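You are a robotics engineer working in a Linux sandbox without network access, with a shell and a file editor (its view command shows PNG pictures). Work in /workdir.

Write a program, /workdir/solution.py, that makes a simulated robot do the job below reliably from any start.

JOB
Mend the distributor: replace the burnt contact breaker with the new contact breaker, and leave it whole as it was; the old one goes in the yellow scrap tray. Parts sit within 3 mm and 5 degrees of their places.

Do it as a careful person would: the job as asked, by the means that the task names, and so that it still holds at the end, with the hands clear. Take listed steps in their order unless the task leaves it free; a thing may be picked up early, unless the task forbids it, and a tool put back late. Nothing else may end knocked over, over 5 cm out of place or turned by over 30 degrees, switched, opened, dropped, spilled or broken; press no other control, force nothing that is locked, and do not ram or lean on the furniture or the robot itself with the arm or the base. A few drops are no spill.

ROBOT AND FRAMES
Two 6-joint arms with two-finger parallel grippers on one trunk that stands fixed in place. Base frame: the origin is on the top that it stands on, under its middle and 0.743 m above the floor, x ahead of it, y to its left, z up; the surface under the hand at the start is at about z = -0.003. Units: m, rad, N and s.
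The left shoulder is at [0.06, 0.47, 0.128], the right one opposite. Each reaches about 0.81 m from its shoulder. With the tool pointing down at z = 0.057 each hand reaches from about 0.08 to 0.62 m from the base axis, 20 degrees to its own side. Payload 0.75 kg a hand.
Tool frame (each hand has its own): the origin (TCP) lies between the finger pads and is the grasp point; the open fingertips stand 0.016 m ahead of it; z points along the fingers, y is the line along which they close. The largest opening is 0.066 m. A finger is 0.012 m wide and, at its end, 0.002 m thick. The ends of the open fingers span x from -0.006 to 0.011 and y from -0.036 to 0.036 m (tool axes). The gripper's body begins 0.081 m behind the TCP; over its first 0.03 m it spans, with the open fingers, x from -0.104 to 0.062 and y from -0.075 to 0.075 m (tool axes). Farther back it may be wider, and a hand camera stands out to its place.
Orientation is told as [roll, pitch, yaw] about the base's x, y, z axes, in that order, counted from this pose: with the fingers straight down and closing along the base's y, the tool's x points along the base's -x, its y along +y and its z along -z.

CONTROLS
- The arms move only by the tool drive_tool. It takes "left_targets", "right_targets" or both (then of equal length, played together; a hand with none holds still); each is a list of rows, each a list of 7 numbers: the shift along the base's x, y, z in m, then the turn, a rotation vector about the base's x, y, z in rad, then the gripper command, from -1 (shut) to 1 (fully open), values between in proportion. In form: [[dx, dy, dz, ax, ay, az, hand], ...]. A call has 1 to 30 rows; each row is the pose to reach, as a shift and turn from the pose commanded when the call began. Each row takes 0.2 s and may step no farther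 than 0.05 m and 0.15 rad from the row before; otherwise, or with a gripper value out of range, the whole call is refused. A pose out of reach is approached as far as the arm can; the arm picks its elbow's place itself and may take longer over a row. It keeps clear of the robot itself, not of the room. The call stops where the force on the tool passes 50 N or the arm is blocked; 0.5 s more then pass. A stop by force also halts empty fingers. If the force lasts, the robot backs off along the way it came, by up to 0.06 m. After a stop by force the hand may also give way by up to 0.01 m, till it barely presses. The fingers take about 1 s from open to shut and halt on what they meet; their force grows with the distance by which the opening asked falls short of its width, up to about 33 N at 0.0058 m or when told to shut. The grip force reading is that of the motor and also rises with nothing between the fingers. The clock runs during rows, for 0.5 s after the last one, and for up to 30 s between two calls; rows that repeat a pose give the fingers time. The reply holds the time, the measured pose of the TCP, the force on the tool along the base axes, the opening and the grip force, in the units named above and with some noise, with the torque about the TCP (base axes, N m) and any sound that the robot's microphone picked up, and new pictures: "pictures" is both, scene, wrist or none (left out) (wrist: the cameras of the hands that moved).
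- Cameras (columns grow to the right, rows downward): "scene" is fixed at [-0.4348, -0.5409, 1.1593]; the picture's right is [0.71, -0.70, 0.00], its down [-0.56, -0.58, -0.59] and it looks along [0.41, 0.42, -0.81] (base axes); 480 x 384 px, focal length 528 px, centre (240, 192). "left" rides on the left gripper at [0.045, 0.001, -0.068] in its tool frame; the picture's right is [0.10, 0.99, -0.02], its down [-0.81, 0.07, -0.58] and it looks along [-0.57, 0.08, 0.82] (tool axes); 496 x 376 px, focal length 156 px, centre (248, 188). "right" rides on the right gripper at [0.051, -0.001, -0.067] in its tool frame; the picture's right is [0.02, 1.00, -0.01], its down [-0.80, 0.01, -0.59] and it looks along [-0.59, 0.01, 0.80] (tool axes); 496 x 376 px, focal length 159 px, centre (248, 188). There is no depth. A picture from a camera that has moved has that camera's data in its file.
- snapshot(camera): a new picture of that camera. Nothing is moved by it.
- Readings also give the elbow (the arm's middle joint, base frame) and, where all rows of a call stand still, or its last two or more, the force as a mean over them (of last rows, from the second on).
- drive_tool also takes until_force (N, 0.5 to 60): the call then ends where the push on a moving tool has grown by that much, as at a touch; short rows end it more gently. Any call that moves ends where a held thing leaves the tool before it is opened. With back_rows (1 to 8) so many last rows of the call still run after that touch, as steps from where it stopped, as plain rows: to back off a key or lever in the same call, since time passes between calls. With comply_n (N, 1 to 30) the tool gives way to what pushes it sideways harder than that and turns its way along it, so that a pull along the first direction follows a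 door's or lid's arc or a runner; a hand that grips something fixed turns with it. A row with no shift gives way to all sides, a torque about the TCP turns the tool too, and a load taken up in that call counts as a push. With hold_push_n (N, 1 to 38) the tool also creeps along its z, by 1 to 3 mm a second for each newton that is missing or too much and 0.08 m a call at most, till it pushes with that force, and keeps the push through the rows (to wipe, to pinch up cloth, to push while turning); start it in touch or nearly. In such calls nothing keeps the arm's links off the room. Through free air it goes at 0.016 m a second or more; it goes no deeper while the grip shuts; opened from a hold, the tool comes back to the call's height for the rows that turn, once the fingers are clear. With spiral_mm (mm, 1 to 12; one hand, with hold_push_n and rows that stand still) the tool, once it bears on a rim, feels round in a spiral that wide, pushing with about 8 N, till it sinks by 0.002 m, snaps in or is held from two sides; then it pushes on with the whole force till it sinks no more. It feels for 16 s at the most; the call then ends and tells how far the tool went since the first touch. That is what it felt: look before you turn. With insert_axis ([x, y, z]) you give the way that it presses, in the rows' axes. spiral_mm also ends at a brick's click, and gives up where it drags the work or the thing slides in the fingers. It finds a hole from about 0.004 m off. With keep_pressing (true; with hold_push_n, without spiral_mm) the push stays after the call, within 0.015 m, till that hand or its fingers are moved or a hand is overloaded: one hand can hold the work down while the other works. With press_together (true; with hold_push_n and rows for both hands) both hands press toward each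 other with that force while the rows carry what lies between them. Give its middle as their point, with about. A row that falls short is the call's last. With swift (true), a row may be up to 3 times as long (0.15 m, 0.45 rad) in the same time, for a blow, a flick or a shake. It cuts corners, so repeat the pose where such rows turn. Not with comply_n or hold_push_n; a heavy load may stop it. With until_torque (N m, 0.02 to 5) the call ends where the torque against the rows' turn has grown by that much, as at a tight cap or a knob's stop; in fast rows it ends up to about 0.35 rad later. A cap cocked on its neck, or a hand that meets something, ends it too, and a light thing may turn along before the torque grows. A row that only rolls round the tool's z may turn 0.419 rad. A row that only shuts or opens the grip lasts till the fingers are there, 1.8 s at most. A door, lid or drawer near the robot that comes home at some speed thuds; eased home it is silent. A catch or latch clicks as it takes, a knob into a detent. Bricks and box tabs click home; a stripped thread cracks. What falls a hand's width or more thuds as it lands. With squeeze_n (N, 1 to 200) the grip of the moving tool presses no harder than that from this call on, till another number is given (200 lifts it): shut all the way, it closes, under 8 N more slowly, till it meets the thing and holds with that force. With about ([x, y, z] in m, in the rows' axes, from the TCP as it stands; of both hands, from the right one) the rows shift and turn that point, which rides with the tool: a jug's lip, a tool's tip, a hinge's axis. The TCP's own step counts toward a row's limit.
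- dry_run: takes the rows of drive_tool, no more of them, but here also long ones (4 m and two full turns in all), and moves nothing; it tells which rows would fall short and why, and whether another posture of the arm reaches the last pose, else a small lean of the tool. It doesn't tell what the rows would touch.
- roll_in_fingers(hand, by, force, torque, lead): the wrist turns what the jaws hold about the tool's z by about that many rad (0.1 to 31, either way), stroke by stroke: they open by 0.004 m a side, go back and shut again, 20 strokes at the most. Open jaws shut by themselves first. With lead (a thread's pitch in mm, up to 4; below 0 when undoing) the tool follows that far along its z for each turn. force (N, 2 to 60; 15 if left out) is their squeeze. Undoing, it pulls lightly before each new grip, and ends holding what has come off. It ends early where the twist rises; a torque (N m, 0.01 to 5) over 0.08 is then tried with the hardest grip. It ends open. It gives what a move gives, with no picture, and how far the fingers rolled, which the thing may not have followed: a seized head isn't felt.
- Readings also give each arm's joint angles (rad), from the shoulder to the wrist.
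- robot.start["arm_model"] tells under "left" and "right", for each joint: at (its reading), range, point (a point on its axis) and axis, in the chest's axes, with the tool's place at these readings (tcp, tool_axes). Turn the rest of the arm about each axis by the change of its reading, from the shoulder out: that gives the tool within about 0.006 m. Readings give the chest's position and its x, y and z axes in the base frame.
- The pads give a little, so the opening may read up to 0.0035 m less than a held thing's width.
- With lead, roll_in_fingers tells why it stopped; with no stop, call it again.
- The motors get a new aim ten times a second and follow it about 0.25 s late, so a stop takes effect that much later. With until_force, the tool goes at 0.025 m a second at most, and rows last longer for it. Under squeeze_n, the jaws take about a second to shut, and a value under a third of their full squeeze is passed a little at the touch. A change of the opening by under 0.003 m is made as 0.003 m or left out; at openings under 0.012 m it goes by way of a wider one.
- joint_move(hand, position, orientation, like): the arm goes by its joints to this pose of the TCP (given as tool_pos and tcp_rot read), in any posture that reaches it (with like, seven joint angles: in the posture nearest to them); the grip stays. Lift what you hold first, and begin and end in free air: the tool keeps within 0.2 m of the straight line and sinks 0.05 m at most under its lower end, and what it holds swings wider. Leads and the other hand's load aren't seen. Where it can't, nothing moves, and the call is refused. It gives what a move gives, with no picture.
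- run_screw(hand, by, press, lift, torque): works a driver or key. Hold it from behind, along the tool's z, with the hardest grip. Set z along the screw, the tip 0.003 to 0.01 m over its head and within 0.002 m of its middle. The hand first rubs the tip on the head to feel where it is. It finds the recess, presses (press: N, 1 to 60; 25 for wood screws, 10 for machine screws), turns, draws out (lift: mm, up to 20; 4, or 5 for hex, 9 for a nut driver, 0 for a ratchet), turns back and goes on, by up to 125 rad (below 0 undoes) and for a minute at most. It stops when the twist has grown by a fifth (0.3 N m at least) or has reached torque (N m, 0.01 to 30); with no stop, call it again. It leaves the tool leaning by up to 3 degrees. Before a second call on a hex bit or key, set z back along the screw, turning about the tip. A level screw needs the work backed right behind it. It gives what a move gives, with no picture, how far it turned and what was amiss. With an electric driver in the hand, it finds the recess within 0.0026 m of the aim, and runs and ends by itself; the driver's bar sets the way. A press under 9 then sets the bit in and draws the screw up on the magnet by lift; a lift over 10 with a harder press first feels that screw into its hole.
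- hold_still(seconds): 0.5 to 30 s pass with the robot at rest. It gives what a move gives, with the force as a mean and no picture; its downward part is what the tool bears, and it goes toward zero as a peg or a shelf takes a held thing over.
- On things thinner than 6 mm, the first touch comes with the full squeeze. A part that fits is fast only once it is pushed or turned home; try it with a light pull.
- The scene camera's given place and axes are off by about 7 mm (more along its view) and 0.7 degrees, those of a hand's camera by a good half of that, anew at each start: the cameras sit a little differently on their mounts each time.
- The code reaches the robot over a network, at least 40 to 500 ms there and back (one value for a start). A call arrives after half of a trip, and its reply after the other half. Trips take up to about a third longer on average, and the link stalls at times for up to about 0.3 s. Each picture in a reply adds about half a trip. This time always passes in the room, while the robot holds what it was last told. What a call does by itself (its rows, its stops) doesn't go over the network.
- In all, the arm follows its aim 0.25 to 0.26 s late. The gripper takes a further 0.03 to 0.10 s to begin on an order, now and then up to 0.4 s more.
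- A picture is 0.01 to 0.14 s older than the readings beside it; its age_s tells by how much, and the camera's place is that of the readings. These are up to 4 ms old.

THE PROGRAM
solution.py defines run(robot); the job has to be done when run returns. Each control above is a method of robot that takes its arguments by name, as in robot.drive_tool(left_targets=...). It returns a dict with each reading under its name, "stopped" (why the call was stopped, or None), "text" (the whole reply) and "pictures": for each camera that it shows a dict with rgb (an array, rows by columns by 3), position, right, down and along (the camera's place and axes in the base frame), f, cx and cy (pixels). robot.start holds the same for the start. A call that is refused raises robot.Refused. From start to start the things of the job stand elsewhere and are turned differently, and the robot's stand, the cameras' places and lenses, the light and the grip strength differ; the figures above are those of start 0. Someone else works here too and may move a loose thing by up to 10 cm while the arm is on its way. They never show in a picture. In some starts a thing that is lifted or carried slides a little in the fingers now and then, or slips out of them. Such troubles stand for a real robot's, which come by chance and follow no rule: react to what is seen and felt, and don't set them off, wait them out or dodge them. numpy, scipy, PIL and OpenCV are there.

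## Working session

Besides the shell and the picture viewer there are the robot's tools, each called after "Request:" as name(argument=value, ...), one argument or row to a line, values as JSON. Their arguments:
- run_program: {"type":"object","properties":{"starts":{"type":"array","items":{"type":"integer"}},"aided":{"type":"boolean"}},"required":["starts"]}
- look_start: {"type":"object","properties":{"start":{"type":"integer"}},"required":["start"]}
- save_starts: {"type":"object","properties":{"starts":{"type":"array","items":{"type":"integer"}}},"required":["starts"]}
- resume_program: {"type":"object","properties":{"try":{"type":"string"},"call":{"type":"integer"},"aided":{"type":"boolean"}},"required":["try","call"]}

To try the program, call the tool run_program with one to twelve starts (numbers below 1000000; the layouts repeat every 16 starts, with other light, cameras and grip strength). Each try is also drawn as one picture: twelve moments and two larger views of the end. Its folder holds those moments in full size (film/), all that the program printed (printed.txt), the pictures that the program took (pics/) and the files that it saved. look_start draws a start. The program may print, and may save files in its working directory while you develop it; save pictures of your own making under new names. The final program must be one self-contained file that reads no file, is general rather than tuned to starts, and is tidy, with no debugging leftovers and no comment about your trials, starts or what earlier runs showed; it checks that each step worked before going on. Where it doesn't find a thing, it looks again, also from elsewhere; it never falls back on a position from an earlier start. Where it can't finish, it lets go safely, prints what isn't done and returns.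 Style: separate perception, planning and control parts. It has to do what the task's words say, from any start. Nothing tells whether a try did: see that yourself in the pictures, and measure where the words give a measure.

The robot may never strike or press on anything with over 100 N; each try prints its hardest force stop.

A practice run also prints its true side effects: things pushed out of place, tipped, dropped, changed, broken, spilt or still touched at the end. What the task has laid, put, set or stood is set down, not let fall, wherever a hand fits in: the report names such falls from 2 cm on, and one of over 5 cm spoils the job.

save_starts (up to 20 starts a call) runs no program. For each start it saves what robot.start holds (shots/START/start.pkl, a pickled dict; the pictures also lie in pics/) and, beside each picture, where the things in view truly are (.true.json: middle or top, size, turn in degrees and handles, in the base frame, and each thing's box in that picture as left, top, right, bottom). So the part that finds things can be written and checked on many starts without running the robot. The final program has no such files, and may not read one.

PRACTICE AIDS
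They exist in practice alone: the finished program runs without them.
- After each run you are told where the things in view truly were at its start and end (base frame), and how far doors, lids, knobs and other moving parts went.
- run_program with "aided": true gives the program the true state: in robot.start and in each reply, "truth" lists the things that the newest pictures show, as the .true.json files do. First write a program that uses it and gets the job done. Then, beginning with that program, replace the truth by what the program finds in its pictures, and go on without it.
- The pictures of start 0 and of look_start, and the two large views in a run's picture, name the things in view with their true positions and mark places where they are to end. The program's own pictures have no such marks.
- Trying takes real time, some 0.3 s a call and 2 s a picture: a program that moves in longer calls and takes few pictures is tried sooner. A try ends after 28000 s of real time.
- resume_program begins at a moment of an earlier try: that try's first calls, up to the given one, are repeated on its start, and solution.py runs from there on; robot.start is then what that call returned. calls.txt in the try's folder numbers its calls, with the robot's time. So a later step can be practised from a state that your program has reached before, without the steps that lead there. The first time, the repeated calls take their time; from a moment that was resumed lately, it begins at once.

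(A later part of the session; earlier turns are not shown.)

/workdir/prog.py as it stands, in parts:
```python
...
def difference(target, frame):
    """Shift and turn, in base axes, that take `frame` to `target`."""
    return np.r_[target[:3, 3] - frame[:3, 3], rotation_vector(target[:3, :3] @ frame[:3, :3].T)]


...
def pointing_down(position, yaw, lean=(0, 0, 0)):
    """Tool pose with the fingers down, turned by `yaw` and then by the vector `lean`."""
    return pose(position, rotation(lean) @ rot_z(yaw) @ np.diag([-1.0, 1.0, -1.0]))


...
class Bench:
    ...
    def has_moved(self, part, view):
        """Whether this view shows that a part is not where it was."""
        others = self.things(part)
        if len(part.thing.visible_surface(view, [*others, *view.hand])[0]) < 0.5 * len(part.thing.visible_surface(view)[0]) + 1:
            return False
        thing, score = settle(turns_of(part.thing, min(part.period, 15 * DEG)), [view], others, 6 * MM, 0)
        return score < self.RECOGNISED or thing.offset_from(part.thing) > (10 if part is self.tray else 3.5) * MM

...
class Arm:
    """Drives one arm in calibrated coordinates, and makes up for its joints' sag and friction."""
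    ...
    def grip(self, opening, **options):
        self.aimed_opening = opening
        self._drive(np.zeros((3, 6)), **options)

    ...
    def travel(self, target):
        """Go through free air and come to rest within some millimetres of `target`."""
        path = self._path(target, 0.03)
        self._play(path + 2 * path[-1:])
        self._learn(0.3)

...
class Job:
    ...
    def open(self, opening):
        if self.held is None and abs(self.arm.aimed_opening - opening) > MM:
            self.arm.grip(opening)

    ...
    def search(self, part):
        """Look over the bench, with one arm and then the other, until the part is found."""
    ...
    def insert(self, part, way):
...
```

View /workdir/runs/018_start0/film.png

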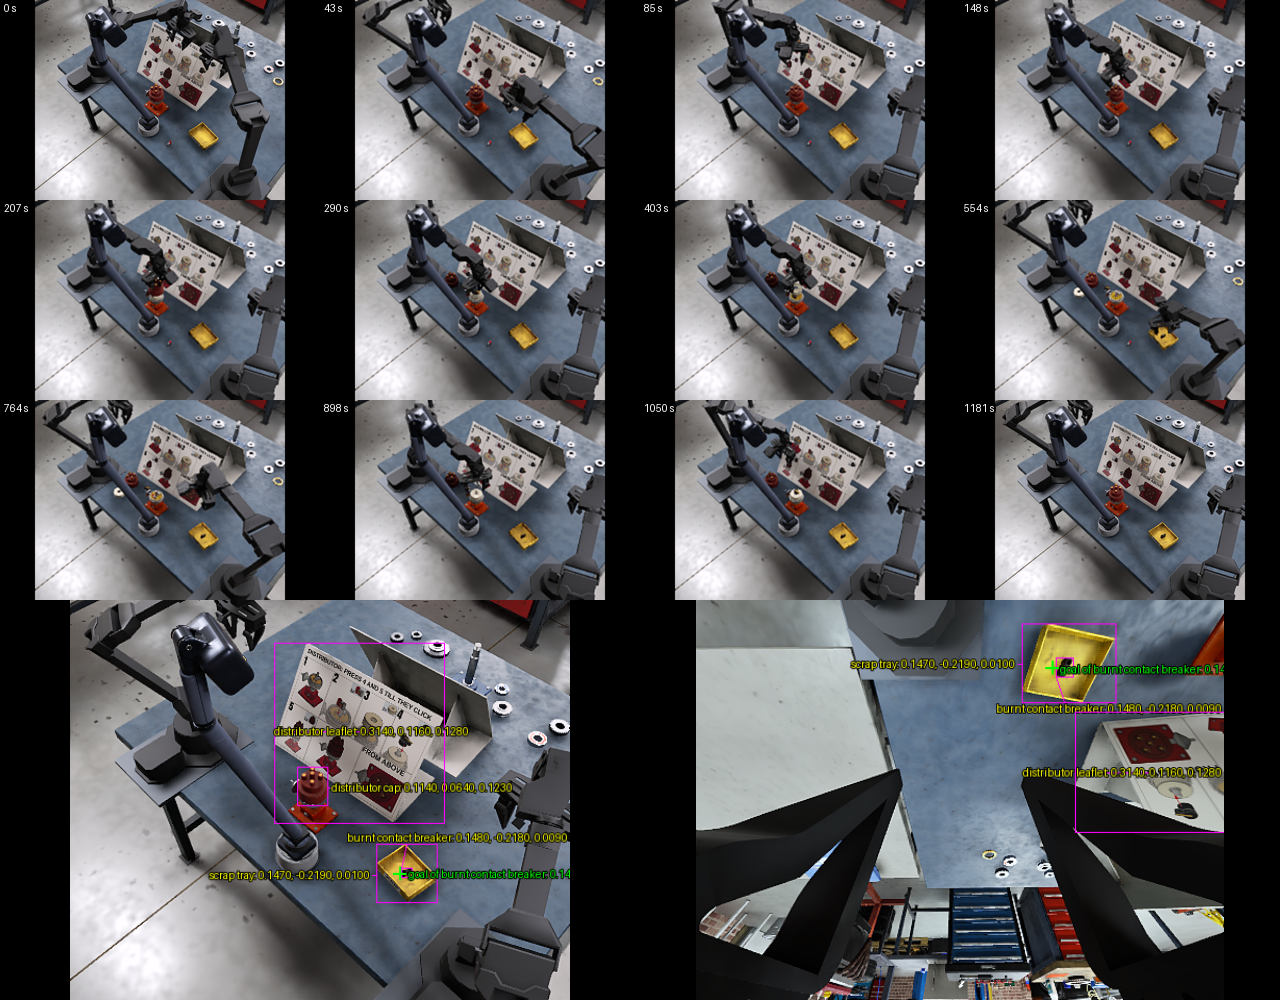

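```bash
cd /workdir && grep -v "travel\|settle\|-> True dir\|choose_\|has_moved.*False" runs/018_start1/out.txt | cut -c1-260
```

```text
#0 ===== 0 survey the bench t=0
#64   distributor [153.69  26.02  90.89] yaw -90.6 tilt 0.0 s 1.089 TRUE [148.00  26.00  89.00] yaw -91.0 tilt 0
#64   spot scrap tray True [ 186.07 -250.01   -4.31] yaw 76.6 tilt 0.0 TRUE [ 179.00 -251.00   -7.00] yaw -103.0 tilt 0
#64   spot new breaker True [  20.97 -219.15   -5.72] yaw 69.5 tilt 0.0 TRUE [  14.00 -219.00   -7.00] yaw 69.0 tilt 0
#64 ===== 1 take off the cap t=121
#72   distributor [153.77  26.09  90.85] yaw -90.6 tilt 0.1 s 1.090 TRUE [148.00  26.00  89.00] yaw -91.0 tilt 0
#72   measure cap True [154.03  26.06  90.85] yaw -90.2 tilt 0.1 TRUE [148.00  26.00  89.00] yaw -91.0 tilt 0
#97    grip 0.0 -> 58.4 {'squeeze_n': 200}
#98    relax l clicked False -0.0/-6 side [-0.00  0.01]
   #99 t=187.6 drive_tool: heard: pop
#113   in hand: moved [-0.10  0.45 -0.31] [ 0.01 -0.47  0.16] score 1.63 [154.72  25.56 148.02] yaw -90.6 tilt 0.8 TRUE [148.00  26.00 145.00] yaw -91.0 tilt 1 w 58.4
#118   in hand: moved [ 0.03  0.05 -0.16] [-0.03 -0.10 -0.06] score 1.90 [175.12 275.81  15.76] yaw -71.3 tilt 0.1 TRUE [170.00 275.00  14.00] yaw -71.0 tilt 0 w 58.4
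#123    creep l -> False dir [ 0.12 -0.03 -0.99] miss [ 1.07 -0.80 13.94] [-0.13 -0.12  0.66] 27.5/2 20.5/3 17.4/2 14.9/2 13.7/17
#124    relax l clicked False -0.1/10 side [ 0.10 -0.20]
#125    grip 66.0 -> 66.1 {}
#133 ===== 2 take off the rotor arm t=230
#150   measure rotor arm True [153.89  25.96 121.47] yaw -89.8 tilt 0.1 TRUE [148.00  20.00 120.00] yaw -91.0 tilt 0
#151    grip 31.5 -> 31.8 {}
#171    grip 0.0 -> 23.1 {'squeeze_n': 200}
#172    relax l clicked False 0.0/-1 side [0.00 0.00]
   #174 t=286.4 drive_tool: heard: pop
#182   in hand: moved [0.52 0.40 0.68] [0.29 3.68 0.07] score 1.80 [154.98  26.12 139.84] yaw -89.8 tilt 3.8 TRUE [149.00  20.00 139.00] yaw -90.0 tilt 1 w 23.1
#190   in hand: moved [-0.32  0.12  0.42] [-0.04 -0.12  0.21] score 1.81 [180.25 176.70  14.97] yaw -88.6 tilt 0.4 TRUE [175.00 171.00  14.00] yaw -89.0 tilt 5 w 23.1
#196    creep l -> False dir [-0.01 -0.02 -1.00] miss [ 0.55 -0.58 12.27] [-0.07 -0.08 -0.13] 25.8/3 20.8/3 18.1/4 13.9/2 12.6/9 12.3/14
#197    relax l clicked False -0.0/-0 side [-0.43  0.40]
#198    grip 31.5 -> 31.8 {}
#206 ===== 3 take off the dust shield t=325
#215    grip 66.0 -> 66.1 {}
#224   measure dust shield True [154.53  25.88  94.39] yaw -90.6 tilt 0.1 TRUE [148.00  26.00  93.00] yaw -91.0 tilt 0
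#242    grip 0.0 -> 58.8 {'squeeze_n': 15}
#243    relax l clicked False -0.0/1 side [0.10 0.00]
#256   in hand: moved [-0.03  0.58 -0.14] [ 0.02 -0.35  0.00] score 2.10 [153.81  26.04 138.44] yaw -90.7 tilt 0.2 TRUE [148.00  26.00 137.00] yaw -91.0 tilt 0 w 58.8
#262   in hand: moved [ 0.01 -0.03  0.03] [ 0.01 -0.19  0.00] score 2.79 [ 59.67 267.23  14.86] yaw -103.0 tilt 0.5 TRUE [ 54.00 267.00  13.00] yaw -103.0 tilt 0 w 58.8
#268    creep l -> False dir [ 0.00  0.07 -1.00] miss [-1.19 -3.75 12.74] [-0.91  0.06 -0.26] 26.4/4 20.5/4 18.2/3 14.7/3 13.3/14 13.0/25
#269    relax l clicked False 0.1/5 side [-0.31 -0.39]
#270    grip 66.0 -> 66.1 {}
#278 ===== 4 put the burnt breaker in the tray t=427
#291   measure burnt breaker True [138.29  25.47  94.54] yaw -90.6 tilt 0.1 TRUE [133.00  26.00  93.00] yaw -91.0 tilt 0
#292    grip 35.7 -> 36.0 {}
#315    grip 0.0 -> 27.3 {'squeeze_n': 200}
#316    relax r clicked False -0.0/1 side [0.00 0.10]
#324   in hand: moved [0.43 0.32 0.39] [-0.02  0.04 -0.24] score 1.49 [138.67  24.47 112.87] yaw -90.4 tilt 0.1 TRUE [134.00  25.00 111.00] yaw -91.0 tilt 0 w 27.3
#336   in hand: moved [-0.39  0.16  0.53] [ 0.11 -1.19 -0.03] score 1.74 [ 187.06 -251.37   17.77] yaw -29.7 tilt 1.2 TRUE [ 180.00 -252.00   17.00] yaw -30.0 tilt 1 w 27.3
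#343    creep r -> False dir [ 0.01  0.04 -1.00] miss [ 1.37  1.88 12.54] [ 0.39 -0.15  0.11] 23.7/1 21.0/2 18.4/3 16.5/1 14.0/3 12.5/7 12.4/23
#344    relax r clicked False -0.0/0 side [-0.11 -0.19]
#345    grip 35.7 -> 35.3 {}
#359    grip 66.0 -> 66.1 {}
#366   measure burnt breaker True [ 188.15 -249.17   -1.45] yaw -28.5 tilt 0.0 TRUE [ 181.00 -249.00   -2.00] yaw -29.0 tilt 0
#366 ===== 5 fit the new breaker t=567
#373   measure new breaker True [  20.75 -219.06   -6.05] yaw 69.7 tilt 0.0 TRUE [  14.00 -219.00   -7.00] yaw 69.0 tilt 0
#374    grip 35.7 -> 36.0 {}
#394    grip 0.0 -> 27.3 {'squeeze_n': 200}
#395    relax r clicked False 0.1/3 side [0.48 0.80]
#402   in hand: moved [0.01 0.37 0.16] [ 0.04 -0.21  1.70] score 1.69 [  20.71 -219.22   11.22] yaw 68.5 tilt 0.3 TRUE [  14.00 -219.00   11.00] yaw 69.0 tilt 0 w 27.3
#406   in hand: moved [-0.29  0.10 -0.01] [ 0.09  0.04 -1.42] score 1.74 [127.64  37.84 127.35] yaw -89.4 tilt 0.2 TRUE [123.00  39.00 126.00] yaw -90.0 tilt 1 w 27.3
#430   in hand: moved [-0.02 -0.01  0.10] [0.01 0.03 0.28] score 1.63 [137.92  25.03 107.03] yaw -91.0 tilt 0.4 TRUE [132.00  25.00 106.00] yaw -91.0 tilt 1 w 27.3
#436    creep r -> False dir [ 0.04  0.02 -1.00] miss [-0.32  0.65  2.59] [ 0.06 -0.08  0.05] 13.4/2 8.4/3 4.8/2 2.6/6 2.6/13 2.6/12
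#437    relax r clicked False 0.9/-3 side [ 0.10 -0.41]
#437    press r clicked False 0.9/-3 side [ 0.10 -0.41]
#438    grip 35.7 -> 35.3 {}
#453    grip 66.0 -> 66.1 {}
#460   measure new breaker True [137.60  25.14  94.23] yaw -91.2 tilt 0.1 TRUE [133.00  26.00  93.00] yaw -91.0 tilt 0
#460   sits_right new breaker True [-0.63 -0.56 -0.43] [-1.14 -0.06 -0.81] TRUE [133.00  26.00  93.00] yaw -91.0 tilt 0
#460 ===== 6 put the dust shield back t=700
#471   measure dust shield True [ 58.34 265.48  -5.35] yaw -102.3 tilt 0.0 TRUE [ 53.00 266.00  -7.00] yaw -102.0 tilt 0
#493    grip 0.0 -> 58.8 {'squeeze_n': 15}
#494    relax l clicked False 0.0/9 side [ 0.00 -0.10]
#502   in hand: moved [-0.02  0.51 -0.30] [ 0.04 -0.40 -0.00] score 2.77 [ 58.77 264.93  12.75] yaw -102.7 tilt 0.2 TRUE [ 53.00 265.00  11.00] yaw -102.0 tilt 0 w 58.8
#505   in hand: moved [-0.07  0.05 -0.01] [-0.07 -0.07  0.00] score 2.15 [157.25  25.35 147.40] yaw -90.4 tilt 0.3 TRUE [151.00  25.00 145.00] yaw -90.0 tilt 0 w 58.8
#526   in hand: moved [0.05 0.01 0.01] [ 0.06 -0.02 -0.00] score 2.29 [153.86  26.12 103.27] yaw -90.7 tilt 0.4 TRUE [148.00  26.00 102.00] yaw -90.0 tilt 1 w 58.8
#531    creep l -> False dir [ 0.05 -0.00 -1.00] miss [-0.29 -0.13  3.16] [-0.12  0.16 -0.09] 10.8/2 7.7/3 4.2/2 3.2/11 3.2/13
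#532    relax l clicked False 0.0/2 side [0.00 0.00]
#532    press l clicked False 0.0/2 side [0.00 0.00]
#533    grip 66.0 -> 66.1 {}
#555   measure dust shield True [154.14  25.29  94.54] yaw -90.6 tilt 0.1 TRUE [148.00  25.00  93.00] yaw -90.0 tilt 0
#555   sits_right dust shield True [-0.34 -0.56  0.18] [0.23 0.02 0.00] TRUE [148.00  25.00  93.00] yaw -90.0 tilt 0
#555 ===== 7 put the rotor arm back t=849
#563   measure rotor arm True [179.39 176.01  -5.69] yaw -88.5 tilt 0.0 TRUE [174.00 170.00  -7.00] yaw -89.0 tilt 0
#564    grip 31.5 -> 31.8 {}
#580    grip 0.0 -> 23.1 {'squeeze_n': 200}
#581    relax l clicked False 0.0/3 side [0.00 0.00]
#589   in hand: moved [ 0.53  0.54 -0.12] [ 0.57 -0.96  0.20] score 1.74 [178.82 176.44  12.73] yaw -88.8 tilt 1.2 TRUE [174.00 170.00  12.00] yaw -89.0 tilt 0 w 23.1
#593   in hand: moved [-0.14 -0.09  2.38] [-0.21  5.28 -1.09] score 1.86 [155.02  27.64 147.09] yaw -88.9 tilt 5.7 TRUE [149.00  21.00 146.00] yaw -89.0 tilt 2 w 23.1
#598   in hand: moved [ 0.06  0.01 -0.17] [-0.02 -0.01  0.06] score 1.91 [153.92  24.97 146.69] yaw -90.0 tilt 0.6 TRUE [148.00  20.00 146.00] yaw -90.0 tilt 3 w 23.1
#614   in hand: moved [ 0.08 -0.01 -0.14] [-0.00  0.01  0.00] score 1.89 [153.35  26.18 136.99] yaw -90.0 tilt 0.5 TRUE [147.00  21.00 136.00] yaw -90.0 tilt 4 w 23.1
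#619    creep l -> False dir [ 0.03 -0.03 -1.00] miss [ 0.29 -0.36  3.86] [-0.26 -0.09  0.30] 14.0/1 11.5/2 7.9/3 4.0/7 3.8/12
   #624 t=944.9 drive_tool: heard: snap
#625    relax l clicked True -0.0/-6 side [ 0.10 -0.30]
#625    press l clicked True -0.3/15 -0.9/15 -1.0/16 -1.1/18 -2.0/18 -2.0/-6 side [ 0.11 -0.31]
#626    grip 31.5 -> 31.8 {}
#641    grip 66.0 -> 66.1 {}
#646   measure rotor arm True [153.94  25.81 121.13] yaw -89.0 tilt 0.1 TRUE [148.00  20.00 120.00] yaw -90.0 tilt 0
#646   sits_right rotor arm True [-0.11 -0.51 -0.56] [-1.50  1.03  0.22] TRUE [148.00  20.00 120.00] yaw -90.0 tilt 0
#646 ===== 8 put the cap back t=978
#655   measure cap True [180.22 273.74  -5.02] yaw -70.6 tilt 0.0 TRUE [175.00 273.00  -7.00] yaw -71.0 tilt 0
#679    grip 0.0 -> 58.4 {'squeeze_n': 200}
#680    relax l clicked True -0.0/5 side [-0.00 -0.10]
#688   in hand: moved [-0.13  0.53 -0.61] [-0.09 -0.26 -0.20] score 1.87 [180.44 272.99  14.01] yaw -70.4 tilt 0.1 TRUE [176.00 273.00  12.00] yaw -71.0 tilt 0 w 58.4
#691   in hand: moved [-0.14  0.07 -0.06] [-0.03 -0.17 -0.13] score 1.66 [154.85  23.96 155.74] yaw -90.6 tilt 0.3 TRUE [149.00  24.00 154.00] yaw -91.0 tilt 0 w 58.4
#706   in hand: moved [-0.05  0.01 -0.00] [-0.01 -0.03 -0.02] score 1.64 [154.01  26.23 101.00] yaw -90.4 tilt 0.2 TRUE [148.00  26.00  99.00] yaw -91.0 tilt 0 w 58.4
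#711    creep l -> False dir [ 0.01 -0.01 -1.00] miss [-0.39  0.68  4.54] [-0.83 -0.16 -0.12] 10.2/1 8.9/1 5.9/2 4.5/5 4.6/7
   #720 t=1082.1 drive_tool: heard: snap
#721    relax l clicked True -0.1/9 side [0.01 0.08]
#721    press l clicked True 0.0/10 0.0/10 0.0/10 -0.1/14 -0.1/16 -0.1/21 -0.1/22 -0.2/23 -1.0/23 -1.0/9 side [0.52 0.17]
#722    grip 66.0 -> 66.1 {}
#748   measure cap True [153.96  26.04  90.87] yaw -89.9 tilt 0.1 TRUE [148.00  26.00  89.00] yaw -90.0 tilt 0
#748   sits_right cap True [-0.27 -0.13  0.01] [-0.15  0.19  0.35] TRUE [148.00  26.00  89.00] yaw -90.0 tilt 0
#748 !!!! The distributor is mended.
```

Request:
run_program(
  starts=[2,3,4,5,6,7,8,12],
  aided=true,
)

```text
start 2: the program ran to its end; ended at 1515 s after 852 calls; force stops 0; side effects: none; picture: runs/019_start2/film.png
truly, at the start (base frame, m): contact breaker middle [0.016, -0.123, 0.002], turned 135.0 degrees; distributor cap middle [0.137, 0.08, 0.132], turned -85.0 degrees; yellow scrap tray top [0.157, -0.193, -0.002], turned -99.0 degrees; distributor leaflet middle [0.349, 0.066, 0.118], turned -92.0 degrees; scrap tray middle [0.157, -0.193, 0.007], turned -99.0 degrees; mainshaft leaflet middle [0.558, 0.135, 0.118], turned 88.0 degrees
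truly, at the end (base frame, m): distributor cap middle [0.137, 0.08, 0.132], turned -85.0 degrees; burnt contact breaker middle [0.157, -0.194, 0.007], turned -17.0 degrees; yellow scrap tray top [0.157, -0.193, -0.002], turned -99.0 degrees; scrap tray middle [0.157, -0.193, 0.007], turned -99.0 degrees; distributor leaflet middle [0.349, 0.066, 0.118], turned -92.0 degrees
#325 burnt breaker: the fingers did not get round it; trying again | #566 dust shield: it caught before its seat; trying again | #850 The distributor is mended. calls 852 t 1515 real 934 s

start 3: the program ran to its end; ended at 123 s after 64 calls; force stops 0; side effects: none; picture: runs/019_start3/film.png
truly, at the start (base frame, m): contact breaker middle [0.018, -0.106, 0.007], turned -134.0 degrees; distributor cap middle [0.12, -0.028, 0.134], turned -89.0 degrees; yellow scrap tray top [0.166, -0.285, 0.002], turned -95.0 degrees; scrap tray middle [0.166, -0.285, 0.01], turned -95.0 degrees; mainshaft leaflet middle [0.553, -0.057, 0.136], turned 88.0 degrees
truly, at the end (base frame, m): contact breaker middle [0.018, -0.106, 0.007], turned -134.0 degrees; distributor cap middle [0.12, -0.028, 0.134], turned -89.0 degrees; yellow scrap tray top [0.166, -0.285, 0.002], turned -95.0 degrees; scrap tray middle [0.166, -0.285, 0.01], turned -95.0 degrees; distributor leaflet middle [0.305, 0.076, 0.136], turned -86.0 degrees
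#64 Stopped: the distributor is not in sight. Not done: survey the bench, take off the cap, take off the rotor arm, take off the dust shield, put the burnt breaker in the tray, fit the new breaker, put the dust shield back, put the rotor arm back, put the cap back. calls 64 t 123 real 94 s

start 4: the program ran to its end; ended at 1382 s after 785 calls; force stops 0; side effects: none; picture: runs/019_start4/film.png
truly, at the start (base frame, m): contact breaker middle [0.047, 0.082, 0.01], turned 55.0 degrees; distributor cap middle [0.114, 0.022, 0.147], turned -92.0 degrees; yellow scrap tray top [0.036, -0.207, 0.004], turned -77.0 degrees; distributor leaflet middle [0.304, 0.024, 0.135], turned -99.0 degrees; mainshaft leaflet middle [0.55, 0.011, 0.135], turned 88.0 degrees; scrap tray middle [0.036, -0.207, 0.012], turned -77.0 degrees
truly, at the end (base frame, m): distributor cap middle [0.114, 0.022, 0.147], turned -91.0 degrees; burnt contact breaker middle [0.036, -0.206, 0.013], turned 8.0 degrees; yellow scrap tray top [0.036, -0.207, 0.004], turned -77.0 degrees; scrap tray middle [0.036, -0.207, 0.012], turned -77.0 degrees; distributor leaflet middle [0.304, 0.024, 0.135], turned -99.0 degrees
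#398 new breaker: the fingers did not get round it; trying again | #782 The distributor is mended. calls 785 t 1381 real 847 s

start 5: the program ran to its end; ended at 1293 s after 783 calls; force stops 0; side effects: none; picture: runs/019_start5/film.png
truly, at the start (base frame, m): contact breaker middle [0.208, -0.047, 0.008], turned 27.0 degrees; distributor cap middle [0.135, 0.011, 0.144], turned -86.0 degrees; yellow scrap tray top [0.193, -0.262, 0.003], turned -93.0 degrees; distributor leaflet middle [0.345, -0.002, 0.128], turned -88.0 degrees; scrap tray middle [0.193, -0.262, 0.012], turned -93.0 degrees
truly, at the end (base frame, m): distributor cap middle [0.135, 0.011, 0.144], turned -86.0 degrees; burnt contact breaker middle [0.195, -0.259, 0.013], turned -32.0 degrees; yellow scrap tray top [0.193, -0.262, 0.003], turned -93.0 degrees; scrap tray middle [0.193, -0.262, 0.012], turned -93.0 degrees
#782 The distributor is mended. calls 783 t 1293 real 810 s

start 6: the program ran to its end; ended at 1074 s after 654 calls; force stops 0; side effects: none; picture: runs/019_start6/film.png
truly, at the start (base frame, m): distributor cap middle [0.143, 0.056, 0.14], turned -90.0 degrees; yellow scrap tray top [0.139, -0.22, 0.002], turned -91.0 degrees; distributor leaflet middle [0.336, 0.087, 0.122], turned -95.0 degrees; scrap tray middle [0.139, -0.22, 0.01], turned -91.0 degrees; mainshaft leaflet middle [0.606, 0.055, 0.122], turned 91.0 degrees
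truly, at the end (base frame, m): contact breaker middle [0.045, 0.059, 0.007], turned 3.0 degrees; dust shield middle [0.06, 0.268, 0.01], turned -103.0 degrees; rotor arm middle [0.193, 0.178, 0.009], turned -82.0 degrees; distributor cap middle [0.18, 0.271, 0.041], turned -73.0 degrees; burnt contact breaker middle [0.138, -0.218, 0.011], turned -19.0 degrees; yellow scrap tray top [0.139, -0.22, 0.002], turned -91.0 degrees; scrap tray middle [0.139, -0.22, 0.01], turned -91.0 degrees; distributor leaflet middle [0.336, 0.087, 0.122], turned -95.0 degrees
#402 new breaker: the fingers did not get round it; trying again | #435 new breaker: the hand met something on its way; trying again | #469 new breaker: the hand met something on its way; trying again | #506 new breaker: the hand met something on its way; trying again | #560 new breaker: the fingers did not get round it; trying again | #589 new breaker: the fingers did not get round it; trying again | #617 new breaker: the hand met something on its way; trying again | #652 new breaker: the fingers did not get round it; trying again | #652 Stopped: the new breaker did not get to its place. Not done: fit the new breaker, put the dust shield back, put the rotor arm back, put the cap back. calls 654 t 1074 real 735 s

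start 7: the program ran to its end; ended at 445 s after 204 calls; force stops 0; side effects: none; picture: runs/019_start7/film.png
truly, at the start (base frame, m): contact breaker middle [0.171, 0.11, 0.003], turned -116.0 degrees; distributor cap middle [0.096, 0.056, 0.13], turned -90.0 degrees; yellow scrap tray top [0.131, -0.111, -0.001], turned -3.0 degrees; distributor leaflet middle [0.314, -0.004, 0.126], turned -91.0 degrees; mainshaft leaflet middle [0.532, 0.053, 0.126], turned 90.0 degrees
truly, at the end (base frame, m): contact breaker middle [0.171, 0.11, 0.003], turned -116.0 degrees; distributor cap middle [0.096, 0.056, 0.131], turned -98.0 degrees; yellow scrap tray top [0.131, -0.111, -0.001], turned -3.0 degrees; scrap tray middle [0.131, -0.111, 0.007], turned -3.0 degrees
#102 cap: the left arm stopped in row 1 (left hand): the held thing left the tool; the commanded pose is now the measured one; trying again | #103 cap: the left arm stopped in row 5 (left hand): the held thing left the tool; the commanded pose is now the measured one; trying again | #203 Stopped: the cap is nowhere to be seen. Not done: take off the cap, take off the rotor arm, take off the dust shield, put the burnt breaker in the tray, fit the new breaker, put the dust shield back, put the rotor arm back, put the cap back. calls 204 t 444 real 280 s

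start 8: the program ran to its end; ended at 932 s after 635 calls; force stops 0; side effects: none; picture: runs/019_start8/film.png
truly, at the start (base frame, m): contact breaker middle [0.192, -0.02, 0.0], turned 101.0 degrees; distributor cap middle [0.13, 0.079, 0.128], turned -90.0 degrees; yellow scrap tray top [0.162, -0.17, -0.005], turned -97.0 degrees; distributor leaflet middle [0.354, 0.081, 0.122], turned -90.0 degrees; scrap tray middle [0.162, -0.17, 0.003], turned -97.0 degrees; mainshaft leaflet middle [0.573, 0.06, 0.122], turned 90.0 degrees
truly, at the end (base frame, m): dust shield middle [0.13, 0.079, 0.102], turned -89.0 degrees; rotor arm middle [0.044, 0.181, 0.001], turned -148.0 degrees; distributor cap middle [0.18, 0.275, 0.033], turned -72.0 degrees; burnt contact breaker middle [0.162, -0.167, 0.004], turned -29.0 degrees; yellow scrap tray top [0.162, -0.17, -0.005], turned -97.0 degrees; scrap tray middle [0.162, -0.17, 0.003], turned -97.0 degrees; distributor leaflet middle [0.354, 0.081, 0.122], turned -90.0 degrees
#414 new breaker: the hand met something on its way; trying again | #560 rotor arm: it is not where it should be; trying again | #634 Stopped: no hand gets at the rotor arm. Not done: put the rotor arm back, put the cap back. calls 635 t 932 real 620 s

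start 12: the program ran to its end; ended at 1367 s after 820 calls; force stops 0; side effects: none; picture: runs/019_start12/film.png
truly, at the start (base frame, m): contact breaker middle [0.142, 0.019, 0.0], turned -73.0 degrees; distributor cap middle [0.083, 0.066, 0.122], turned -87.0 degrees; distributor leaflet middle [0.273, 0.213, 0.116], turned -85.0 degrees; mainshaft leaflet middle [0.529, 0.103, 0.116], turned 75.0 degrees; scrap tray middle [0.077, -0.185, 0.004], turned -117.0 degrees
truly, at the end (base frame, m): distributor cap middle [0.083, 0.066, 0.122], turned -87.0 degrees; burnt contact breaker middle [0.077, -0.187, 0.004], turned -4.0 degrees; yellow scrap tray top [0.077, -0.185, -0.005], turned -117.0 degrees; distributor leaflet middle [0.273, 0.213, 0.116], turned -85.0 degrees; scrap tray middle [0.077, -0.185, 0.004], turned -117.0 degrees
#818 The distributor is mended. calls 820 t 1367 real 868 s
```

```bash
cd /workdir && cat > lg <<'E'
#!/usr/bin/env python
import sys,re
run=sys.argv[1]; a=int(sys.argv[2]); b=int(sys.argv[3]); full=len(sys.argv)>4
for l in open('/workdir/runs/%s/out.txt'%run):
    m=re.match(r'\s*#(\d+)',l)
    if m and not a<=int(m.group(1))<=b: continue
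    if not full and re.search(r'travel|settle|-> True dir|choose_way|has_moved.*False|relax',l): continue
    print(l.rstrip()[:300])
E
chmod +x lg; ./lg 019_start7 64 125 f; ./lg 019_start8 380 430; ./lg 019_start8 540 640
```

```text
#64   distributor [96.89 56.25 89.54] yaw -91.4 tilt 0.0 s 1.069 TRUE [96.00 56.00 88.00] yaw -90.0 tilt 0
#64   spot scrap tray True [ 128.73 -110.53   -3.89] yaw 85.9 tilt 0.0 TRUE [ 131.00 -111.00   -6.00] yaw -3.0 tilt 0
#64      settle 5 views [171.82 108.62  -5.09] yaw -115.6 tilt 0.0 score 1.60 cpu 1.1
#64   spot new breaker True [171.82 108.62  -5.09] yaw -115.6 tilt 0.0 TRUE [171.00 110.00  -6.00] yaw -116.0 tilt 0
#64 ===== 1 take off the cap t=138
#64   choose_grip cap L w 54.2 [ 96.81  52.86 142.37] yaw -91 lean 0 cpu 0.3
#65    travel l [ 46.89 -30.35 204.28] yaw 60 lean 0 miss [-1.05 -1.26 -1.71]
#67    travel l [ 68.46  29.63 229.28] yaw 60 lean 0 miss [ 1.79 -0.72 -4.21]
#68    travel l [ 96.89  56.25 204.28] yaw -90 lean 0 miss [-1.33  0.02 -1.03]
#70    travel l [148.05  64.23 204.28] yaw 150 lean 0 miss [-1.38  1.59 -0.54]
#71    travel l [183.49   6.25 204.28] yaw 150 lean 0 miss [ 2.01 -0.15  5.32]
#72   distributor [96.70 56.00 89.31] yaw -91.4 tilt 0.2 s 1.071 TRUE [96.00 56.00 88.00] yaw -90.0 tilt 0
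#72      settle 3 views [96.49 55.75 88.96] yaw -91.2 tilt 0.2 score 2.25 cpu 0.9
#72   measure cap True [96.49 55.75 88.96] yaw -91.2 tilt 0.2 TRUE [96.00 56.00 88.00] yaw -90.0 tilt 0
#72   choose_grip cap L w 54.2 [ 96.53  52.47 141.88] yaw -91 lean 0 cpu 0.3
#73    travel l [183.49   6.25 229.28] yaw 150 lean 0 miss [ 2.18 -0.99  3.01]
#74    travel l [ 96.60  52.56 203.16] yaw -91 lean 0 miss [-1.23 -1.38 -2.08]
#75    travel l [ 96.60  52.56 178.16] yaw -91 lean 0 miss [-2.11  0.06 -2.16]
#76      settle 1 views [96.71 55.69 88.96] yaw -91.3 tilt 0.2 score 2.30 cpu 0.3
#76   has_moved cap False TRUE [96.00 56.00 88.00] yaw -90.0 tilt 0
#80    creep l -> True dir [ 0.21 -0.01 -0.98] miss [-0.56  0.64  0.17] [ 0.00 -0.01 -0.26] 9.7/3 4.6/2 3.2/2 0.3/2
#81      settle 1 views [96.50 55.94 88.96] yaw -91.2 tilt 0.2 score 2.23 cpu 0.3
#81   has_moved cap False TRUE [96.00 56.00 88.00] yaw -90.0 tilt 0
#91    creep l -> True dir [ 0.02 -0.03 -1.00] miss [0.01 0.63 0.04] [ 0.06 -0.01 -0.03] 22.1/1 20.8/3 18.4/3 15.5/4 12.2/2 9.5/3 6.7/3 2.1/3 1.1/4 0.1/3
#92    grip 0.0 -> 58.1 {'squeeze_n': 200}
#93    relax l clicked False 0.0/-4 side [-0.10 -0.10]
   #94 t=207.9 drive_tool: heard: pop
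   #102 t=218.5 drive_tool: stopped in row 1 (left hand): the held thing left the tool; the commanded pose is now the measured one
#102    creep l -> exc dir [0.00 0.00 1.00] miss [  0.40   0.70 -13.46] [-0.23  0.01 -0.06] 51.6/4 46.1/2 41.2/5 35.5/5 28.9/6 22.9/5 19.0/6 16.0/4 13.5/-0
#102 !!!! cap: the left arm stopped in row 1 (left hand): the held thing left the tool; the commanded pose is now the measured one; trying again
   #103 t=220.9 drive_tool: stopped in row 5 (left hand): the held thing left the tool; the commanded pose is now the measured one
#103 !!!! cap: the left arm stopped in row 5 (left hand): the held thing left the tool; the commanded pose is now the measured one; trying again
#104    travel l [200.00 300.00 310.00] yaw -33 lean 17 miss [0.60 1.03 5.80]
#105    grip 66.0 -> 65.7 {}
#107    travel l [160.00 200.00 310.00] yaw 24 lean 17 miss [ 0.57 -0.72  3.25]
#109    travel l [200.00 100.00 310.00] yaw 1 lean 18 miss [-0.14 -0.03  1.73]
#111    travel l [140.00  80.00 280.00] yaw -47 lean 26 miss [ 0.28 -1.14  2.08]
#113    travel l [120.00 140.00 260.00] yaw -92 lean 0 miss [-0.17 -0.39  3.15]
#115    travel l [150.00 120.00 250.00] yaw -143 lean 13 miss [-0.33 -0.84 -0.20]
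#117    travel l [140.00  50.00 240.00] yaw -69 lean 11 miss [-0.01 -1.49  1.84]
#119    travel l [130.00  40.00 240.00] yaw -1 lean 19 miss [-1.43  0.90  0.03]
#121    travel l [130.00 100.00 240.00] yaw 57 lean 6 miss [ 0.15 -1.23 -0.99]
#123    travel l [ 80.00 200.00 240.00] yaw -0 lean 0 miss [ 0.51  0.26 -0.11]
#125    travel l [100.00 240.00 200.00] yaw -59 lean 21 miss [0.45 0.86 0.76]
#390    grip 0.0 -> 26.9 {'squeeze_n': 200}
#399   in hand: moved [-0.64  0.15 -0.23] [-0.14 -4.54 -0.39] score 1.78 [190.41 -20.93   8.45] yaw 101.1 tilt 4.3 TRUE [193.00 -21.00   8.00] yaw 101.0 tilt 0 w 26.9
#403   in hand: moved [ 0.71 -0.05  0.21] [-0.35  5.09 -0.23] score 1.76 [ 96.89  76.41 120.96] yaw -89.1 tilt 5.1 TRUE [100.00  77.00 120.00] yaw -89.0 tilt 5 w 26.9
#414    creep r -> False dir [-0.12  0.03 -0.99] miss [1.85 0.21 8.90] [ 0.51 -0.13 -0.10] 9.1/8 9.0/9
#414 !!!! new breaker: the hand met something on its way; trying again
#415   in hand: moved [-0.10  0.00  0.08] [-0.03 -0.07 -0.42] score 1.58 [115.64  78.08 111.69] yaw -89.3 tilt 0.5 TRUE [117.00  79.00 111.00] yaw -89.0 tilt 1 w 26.9
#423   in hand: moved [ 0.02 -0.03 -0.04] [-0.07 -0.06 -0.41] score 1.61 [ 97.98  76.90 118.07] yaw -89.1 tilt 0.3 TRUE [100.00  78.00 118.00] yaw -89.0 tilt 1 w 26.9
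#551   measure dust shield True [128.95  78.80  90.14] yaw -89.7 tilt 0.2 TRUE [130.00  79.00  90.00] yaw -89.0 tilt 0
#551   sits_right dust shield True [ 0.06  0.04 -0.03] [ 0.11 -0.24 -0.00] TRUE [130.00  79.00  90.00] yaw -89.0 tilt 0
#551 ===== 7 put the rotor arm back t=773
#551   choose_grip rotor arm L w 21.6 [ 93.61 210.11  10.31] yaw -120 lean 0 cpu 0.0
#560   measure rotor arm False None TRUE [ 44.00 181.00  -9.00] yaw -148.0 tilt 0
#560 !!!! rotor arm: it is not where it should be; trying again
#584   spot rotor arm False None TRUE [ 44.00 181.00  -9.00] yaw -148.0 tilt 0
#609   spot rotor arm False None TRUE [ 44.00 181.00  -9.00] yaw -148.0 tilt 0
#634   spot rotor arm True [ -7.23  51.72 -11.59] yaw -157.0 tilt 0.0 TRUE [ 44.00 181.00  -9.00] yaw -148.0 tilt 0
#634 !!!! Stopped: no hand gets at the rotor arm. Not done: put the rotor arm back, put the cap back.
```

```bash
cd /workdir && ./lg 019_start6 360 470 f
```

```text
#360    travel r [ 144.12 -216.85   53.43] yaw 60 lean 0 miss [-0.47 -0.48  0.21]
#362    travel r [ 144.12 -216.85   78.43] yaw 60 lean 0 miss [-1.10 -0.30  0.33]
#363    travel r [ 144.12 -176.85   53.43] yaw -90 lean 0 miss [0.23 0.04 0.24]
#364      settle 3 views [ 144.37 -215.99    2.83] yaw -18.4 tilt 0.0 score 1.83 cpu 0.6
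#364   measure burnt breaker True [ 144.37 -215.99    2.83] yaw -18.4 tilt 0.0 TRUE [ 138.00 -218.00    2.00] yaw -19.0 tilt 0
#364      settle 1 views [ 144.84 -217.26   -0.57] yaw 89.8 tilt 0.0 score 2.82 cpu 0.3
#364   has_moved scrap tray False TRUE [ 139.00 -220.00   -2.00] yaw -91.0 tilt 0
#364 ===== 5 fit the new breaker t=509
#364   choose_grip new breaker L w 25.4 [47.52 62.18 18.33] yaw -77 lean 30 cpu 4.8
#365    travel r [ 200.00 -400.00  310.00] yaw -0 lean 0 miss [-1.58 -0.74  1.42]
#366    travel l [27.89 95.30 70.64] yaw -60 lean 0 miss [-0.38  1.12  0.76]
#368    travel l [ 33.01 155.08  70.64] yaw -60 lean 0 miss [-0.77  1.52 -1.06]
#369    travel l [ 47.89 160.66  47.64] yaw -90 lean 0 miss [ 0.42  0.03 -0.22]
#371    travel l [ 47.89 160.66 157.64] yaw -90 lean 0 miss [ 1.05 -0.25  1.27]
#373    travel l [ 93.32  33.88 217.64] yaw 120 lean 0 miss [ 0.70 -0.27  1.32]
#374    travel l [ 97.89 -25.94 107.64] yaw 120 lean 0 miss [2.75 0.05 1.27]
#375      settle 3 views [48.69 60.92 -2.24] yaw 2.6 tilt 0.0 score 1.98 cpu 0.6
#375   measure new breaker True [48.69 60.92 -2.24] yaw 2.6 tilt 0.0 TRUE [45.00 59.00 -2.00] yaw 3.0 tilt 0
#375   choose_grip new breaker L w 25.4 [47.57 62.40 18.43] yaw -77 lean 30 cpu 4.9
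#376    grip 36.4 -> 37.6 {}
#377    travel l [154.08  23.91 217.64] yaw 120 lean 0 miss [ 0.54  0.10 -3.35]
#379    travel l [ 43.47  80.68 160.87] yaw -77 lean 30 miss [-0.40 -0.74  1.07]
#380    travel l [43.47 80.68 50.87] yaw -77 lean 30 miss [-2.07  0.18  0.49]
#381      settle 1 views [48.73 60.47 -2.24] yaw 3.9 tilt 0.0 score 2.21 cpu 0.2
#381   has_moved new breaker False TRUE [45.00 59.00 -2.00] yaw 3.0 tilt 0
#385    creep l -> True dir [ 0.33 -0.46 -0.83] miss [ 0.40 -0.78 -0.39] [ 0.13 -0.04 -0.11] 4.9/2 2.4/3 1.1/4 -0.8/3
#390    creep l -> True dir [ 0.08 -0.45 -0.89] miss [ 0.37 -1.19  0.99] [-0.27 -0.04  0.14] 8.9/4 5.9/3 3.7/3 1.2/4 0.3/3
#396    creep l -> True dir [ 0.15 -0.53 -0.84] miss [ 0.03 -0.29  0.59] [ 0.13 -0.21 -0.10] 11.8/2 7.1/2 3.4/3 1.6/4 0.3/4
#397      settle 1 views [48.69 60.55 -2.24] yaw 3.9 tilt 0.0 score 2.36 cpu 0.2
#397   has_moved new breaker False TRUE [45.00 59.00 -2.00] yaw 3.0 tilt 0
   #399 t=583.6 drive_tool: left hand out of reach, approached as far as the arm can: row 2 (row 2: the arm would meet the robot's body; short by 0.003 m and 0.0 rad)
   #401 t=585.5 drive_tool: left hand out of reach, approached as far as the arm can: row 2 (row 2: the arm would meet the robot's body; short by 0.003 m and 0.0 rad)
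#401    creep l -> False dir [ 0.11 -0.46 -0.88] miss [-1.88  8.22 15.71] [ 0.13 -0.21 -0.10] 17.8/4 17.8/4 17.8/4 17.8/4
#402 !!!! new breaker: the fingers did not get round it; trying again
#402   choose_grip new breaker L w 25.4 [47.57 62.40 18.43] yaw -77 lean 30 cpu 4.9
#403    travel l [27.92 95.53 70.74] yaw -60 lean 0 miss [-2.06  6.94  9.94]
#404    grip 66.0 -> 65.5 {}
#406    travel l [ 33.04 155.31  70.74] yaw -60 lean 0 miss [-0.79  5.60  4.90]
#407    travel l [ 47.92 160.89  47.74] yaw -90 lean 0 miss [-1.20  4.10  4.80]
#409    travel l [ 47.92 160.89 157.74] yaw -90 lean 0 miss [1.04 2.54 2.83]
#411    travel l [ 93.34  34.11 217.74] yaw 120 lean 0 miss [-1.81  1.68  3.91]
#412    travel l [ 97.92 -25.72 107.74] yaw 120 lean 0 miss [0.13 0.52 4.23]
#413      settle 3 views [48.48 60.73 -2.26] yaw 2.8 tilt 0.0 score 1.97 cpu 0.6
#413   measure new breaker True [48.48 60.73 -2.26] yaw 2.8 tilt 0.0 TRUE [45.00 59.00 -2.00] yaw 3.0 tilt 0
#413   choose_grip new breaker L w 25.4 [47.35 62.21 18.42] yaw -77 lean 30 cpu 4.8
#414    grip 36.4 -> 36.4 {}
#415    travel l [154.11  24.14 217.74] yaw 120 lean 0 miss [ 0.31  0.18 -2.25]
#417    travel l [ 43.20  80.48 160.86] yaw -77 lean 30 miss [-1.48  0.72  1.22]
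#418    travel l [43.20 80.48 50.86] yaw -77 lean 30 miss [-0.68  0.05  1.74]
#419      settle 1 views [48.39 60.88 -2.26] yaw 3.1 tilt 0.0 score 2.33 cpu 0.2
#419   has_moved new breaker False TRUE [45.00 59.00 -2.00] yaw 3.0 tilt 0
#422    creep l -> True dir [ 0.16 -0.41 -0.90] miss [ 0.80  1.53 -0.40] [ 0.34  0.06 -0.18] 6.3/1 3.6/2 0.1/3
#435    creep l -> False dir [ 0.04 -0.59 -0.80] miss [-0.05 -0.86  2.18] [-0.21  0.17  0.05] 9.3/4 5.8/4 3.3/3 1.4/3 1.2/3 1.2/4 1.2/4 1.2/4 1.2/3 1.2/3 1.2/3 1.2/4 1.2/2
#435 !!!! new breaker: the hand met something on its way; trying again
#435   choose_grip new breaker L w 25.4 [47.35 62.21 18.42] yaw -77 lean 30 cpu 4.8
#441    creep l -> True dir [-0.12  0.60  0.79] miss [-0.48  1.02 -0.16] [ 0.04 -0.02 -0.12] 12.9/3 8.9/4 6.0/5 3.2/5 0.6/5 -0.5/5
#442    travel l [27.71 95.34 70.73] yaw -60 lean 0 miss [-0.49  4.12  8.30]
#443    grip 66.0 -> 66.1 {}
#445    travel l [ 32.86 155.12  70.73] yaw -60 lean 0 miss [-0.60  3.78  4.75]
#446    travel l [ 47.71 160.70  47.73] yaw -90 lean 0 miss [-0.83  2.99  3.03]
#448    travel l [ 47.71 160.70 157.73] yaw -90 lean 0 miss [0.24 1.24 2.72]
#450    travel l [ 93.16  33.92 217.73] yaw 120 lean 0 miss [-0.92  1.27  3.24]
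#451    travel l [ 97.71 -25.91 107.73] yaw 120 lean 0 miss [1.15 0.80 2.26]
#452      settle 3 views [48.74 60.59 -2.45] yaw 2.6 tilt 0.0 score 1.97 cpu 0.7
#452   measure new breaker True [48.74 60.59 -2.45] yaw 2.6 tilt 0.0 TRUE [45.00 59.00 -2.00] yaw 3.0 tilt 0
#452   choose_grip new breaker L w 25.4 [47.62 62.08 18.23] yaw -77 lean 30 cpu 5.6
#453    grip 36.4 -> 36.7 {}
#454    travel l [153.92  23.95 217.73] yaw 120 lean 0 miss [-0.89  0.06 -1.78]
#456    travel l [ 43.53  80.35 160.66] yaw -77 lean 30 miss [-0.37  0.37  1.70]
#457    travel l [43.53 80.35 50.66] yaw -77 lean 30 miss [-0.92 -0.40  2.53]
#458      settle 1 views [48.72 60.38 -2.45] yaw 3.2 tilt 0.0 score 2.25 cpu 0.2
#458   has_moved new breaker False TRUE [45.00 59.00 -2.00] yaw 3.0 tilt 0
#461    creep l -> True dir [ 0.18 -0.34 -0.92] miss [ 0.65  1.74 -0.60] [ 0.24 -0.01  0.01] 6.5/2 3.5/2 -0.1/2
#469    creep l -> False dir [ 0.05 -0.61 -0.79] miss [-0.21 -0.42  3.37] [-0.18  0.07  0.05] 9.8/3 6.1/4 3.3/3 2.4/5 2.4/4 2.4/3 2.4/4 2.4/4
#469 !!!! new breaker: the hand met something on its way; trying again
#469   choose_grip new breaker L w 25.4 [47.62 62.08 18.23] yaw -77 lean 30 cpu 5.3
```

```bash
cd /workdir && cat > solution.py <<'E'
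import sys; sys.path.insert(0,'/workdir')
from prog import *
from dev import wrap_run
import pickle,time
@wrap_run
def run(robot):
    a=Arm(robot,'left')
    a.travel(pointing_down([.15,.25,.28],0))
    def dry(tools,w):
        rows=[[*map(float,difference(T,a.command)),2*w/0.066-1] for T in tools]
        t=time.time(); r=robot.dry_run(left_targets=rows); print('real',time.time()-t,{k:v for k,v in r.items()})
    for w in (.066,.02):
        dry([pointing_down([.0,.2,.03],0),pointing_down([0,0.02,.03],0),pointing_down([.0,.2,.03],-np.pi/2),pointing_down([0,0.02,.03],-np.pi/2),pointing_down([.0,.2,.03],0)],w)
    a.grip(.02)
    for w in (.066,.02):
        dry([pointing_down([.0,.2,.03],0),pointing_down([0,0.02,.03],0),pointing_down([.0,.2,.03],-np.pi/2),pointing_down([0,0.02,.03],-np.pi/2)],w)
    dry([pointing_down([0,y,.03],0) for y in np.arange(.2,.06,-.005)],.02)
E
```

```text
(no output)
```

Request:
run_program(
  starts=[6,4],
  aided=true,
)

```text
start 6: the program ran to its end; ended at 5 s after 7 calls; force stops 0; side effects: none; picture: runs/020_start6/film.png
truly, at the start (base frame, m): distributor cap middle [0.143, 0.056, 0.14], turned -90.0 degrees; yellow scrap tray top [0.139, -0.22, 0.002], turned -91.0 degrees; distributor leaflet middle [0.336, 0.087, 0.122], turned -95.0 degrees; scrap tray middle [0.139, -0.22, 0.01], turned -91.0 degrees; mainshaft leaflet middle [0.606, 0.055, 0.122], turned 91.0 degrees
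truly, at the end (base frame, m): distributor cap middle [0.143, 0.056, 0.14], turned -90.0 degrees; yellow scrap tray top [0.139, -0.22, 0.002], turned -91.0 degrees; distributor leaflet middle [0.336, 0.087, 0.122], turned -95.0 degrees; scrap tray middle [0.139, -0.22, 0.01], turned -91.0 degrees
None real 3 s

start 4: the program ran to its end; ended at 8 s after 7 calls; force stops 0; side effects: none; picture: runs/020_start4/film.png
truly, at the start (base frame, m): contact breaker middle [0.047, 0.082, 0.01], turned 55.0 degrees; distributor cap middle [0.114, 0.022, 0.147], turned -92.0 degrees; yellow scrap tray top [0.036, -0.207, 0.004], turned -77.0 degrees; distributor leaflet middle [0.304, 0.024, 0.135], turned -99.0 degrees; mainshaft leaflet middle [0.55, 0.011, 0.135], turned 88.0 degrees; scrap tray middle [0.036, -0.207, 0.012], turned -77.0 degrees
truly, at the end (base frame, m): contact breaker middle [0.047, 0.082, 0.01], turned 55.0 degrees; distributor cap middle [0.114, 0.022, 0.147], turned -92.0 degrees; yellow scrap tray top [0.036, -0.207, 0.004], turned -77.0 degrees; distributor leaflet middle [0.304, 0.024, 0.135], turned -99.0 degrees; mainshaft leaflet middle [0.55, 0.011, 0.135], turned 88.0 degrees; scrap tray middle [0.036, -0.207, 0.012], turned -77.0 degrees
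None real 4 s
```

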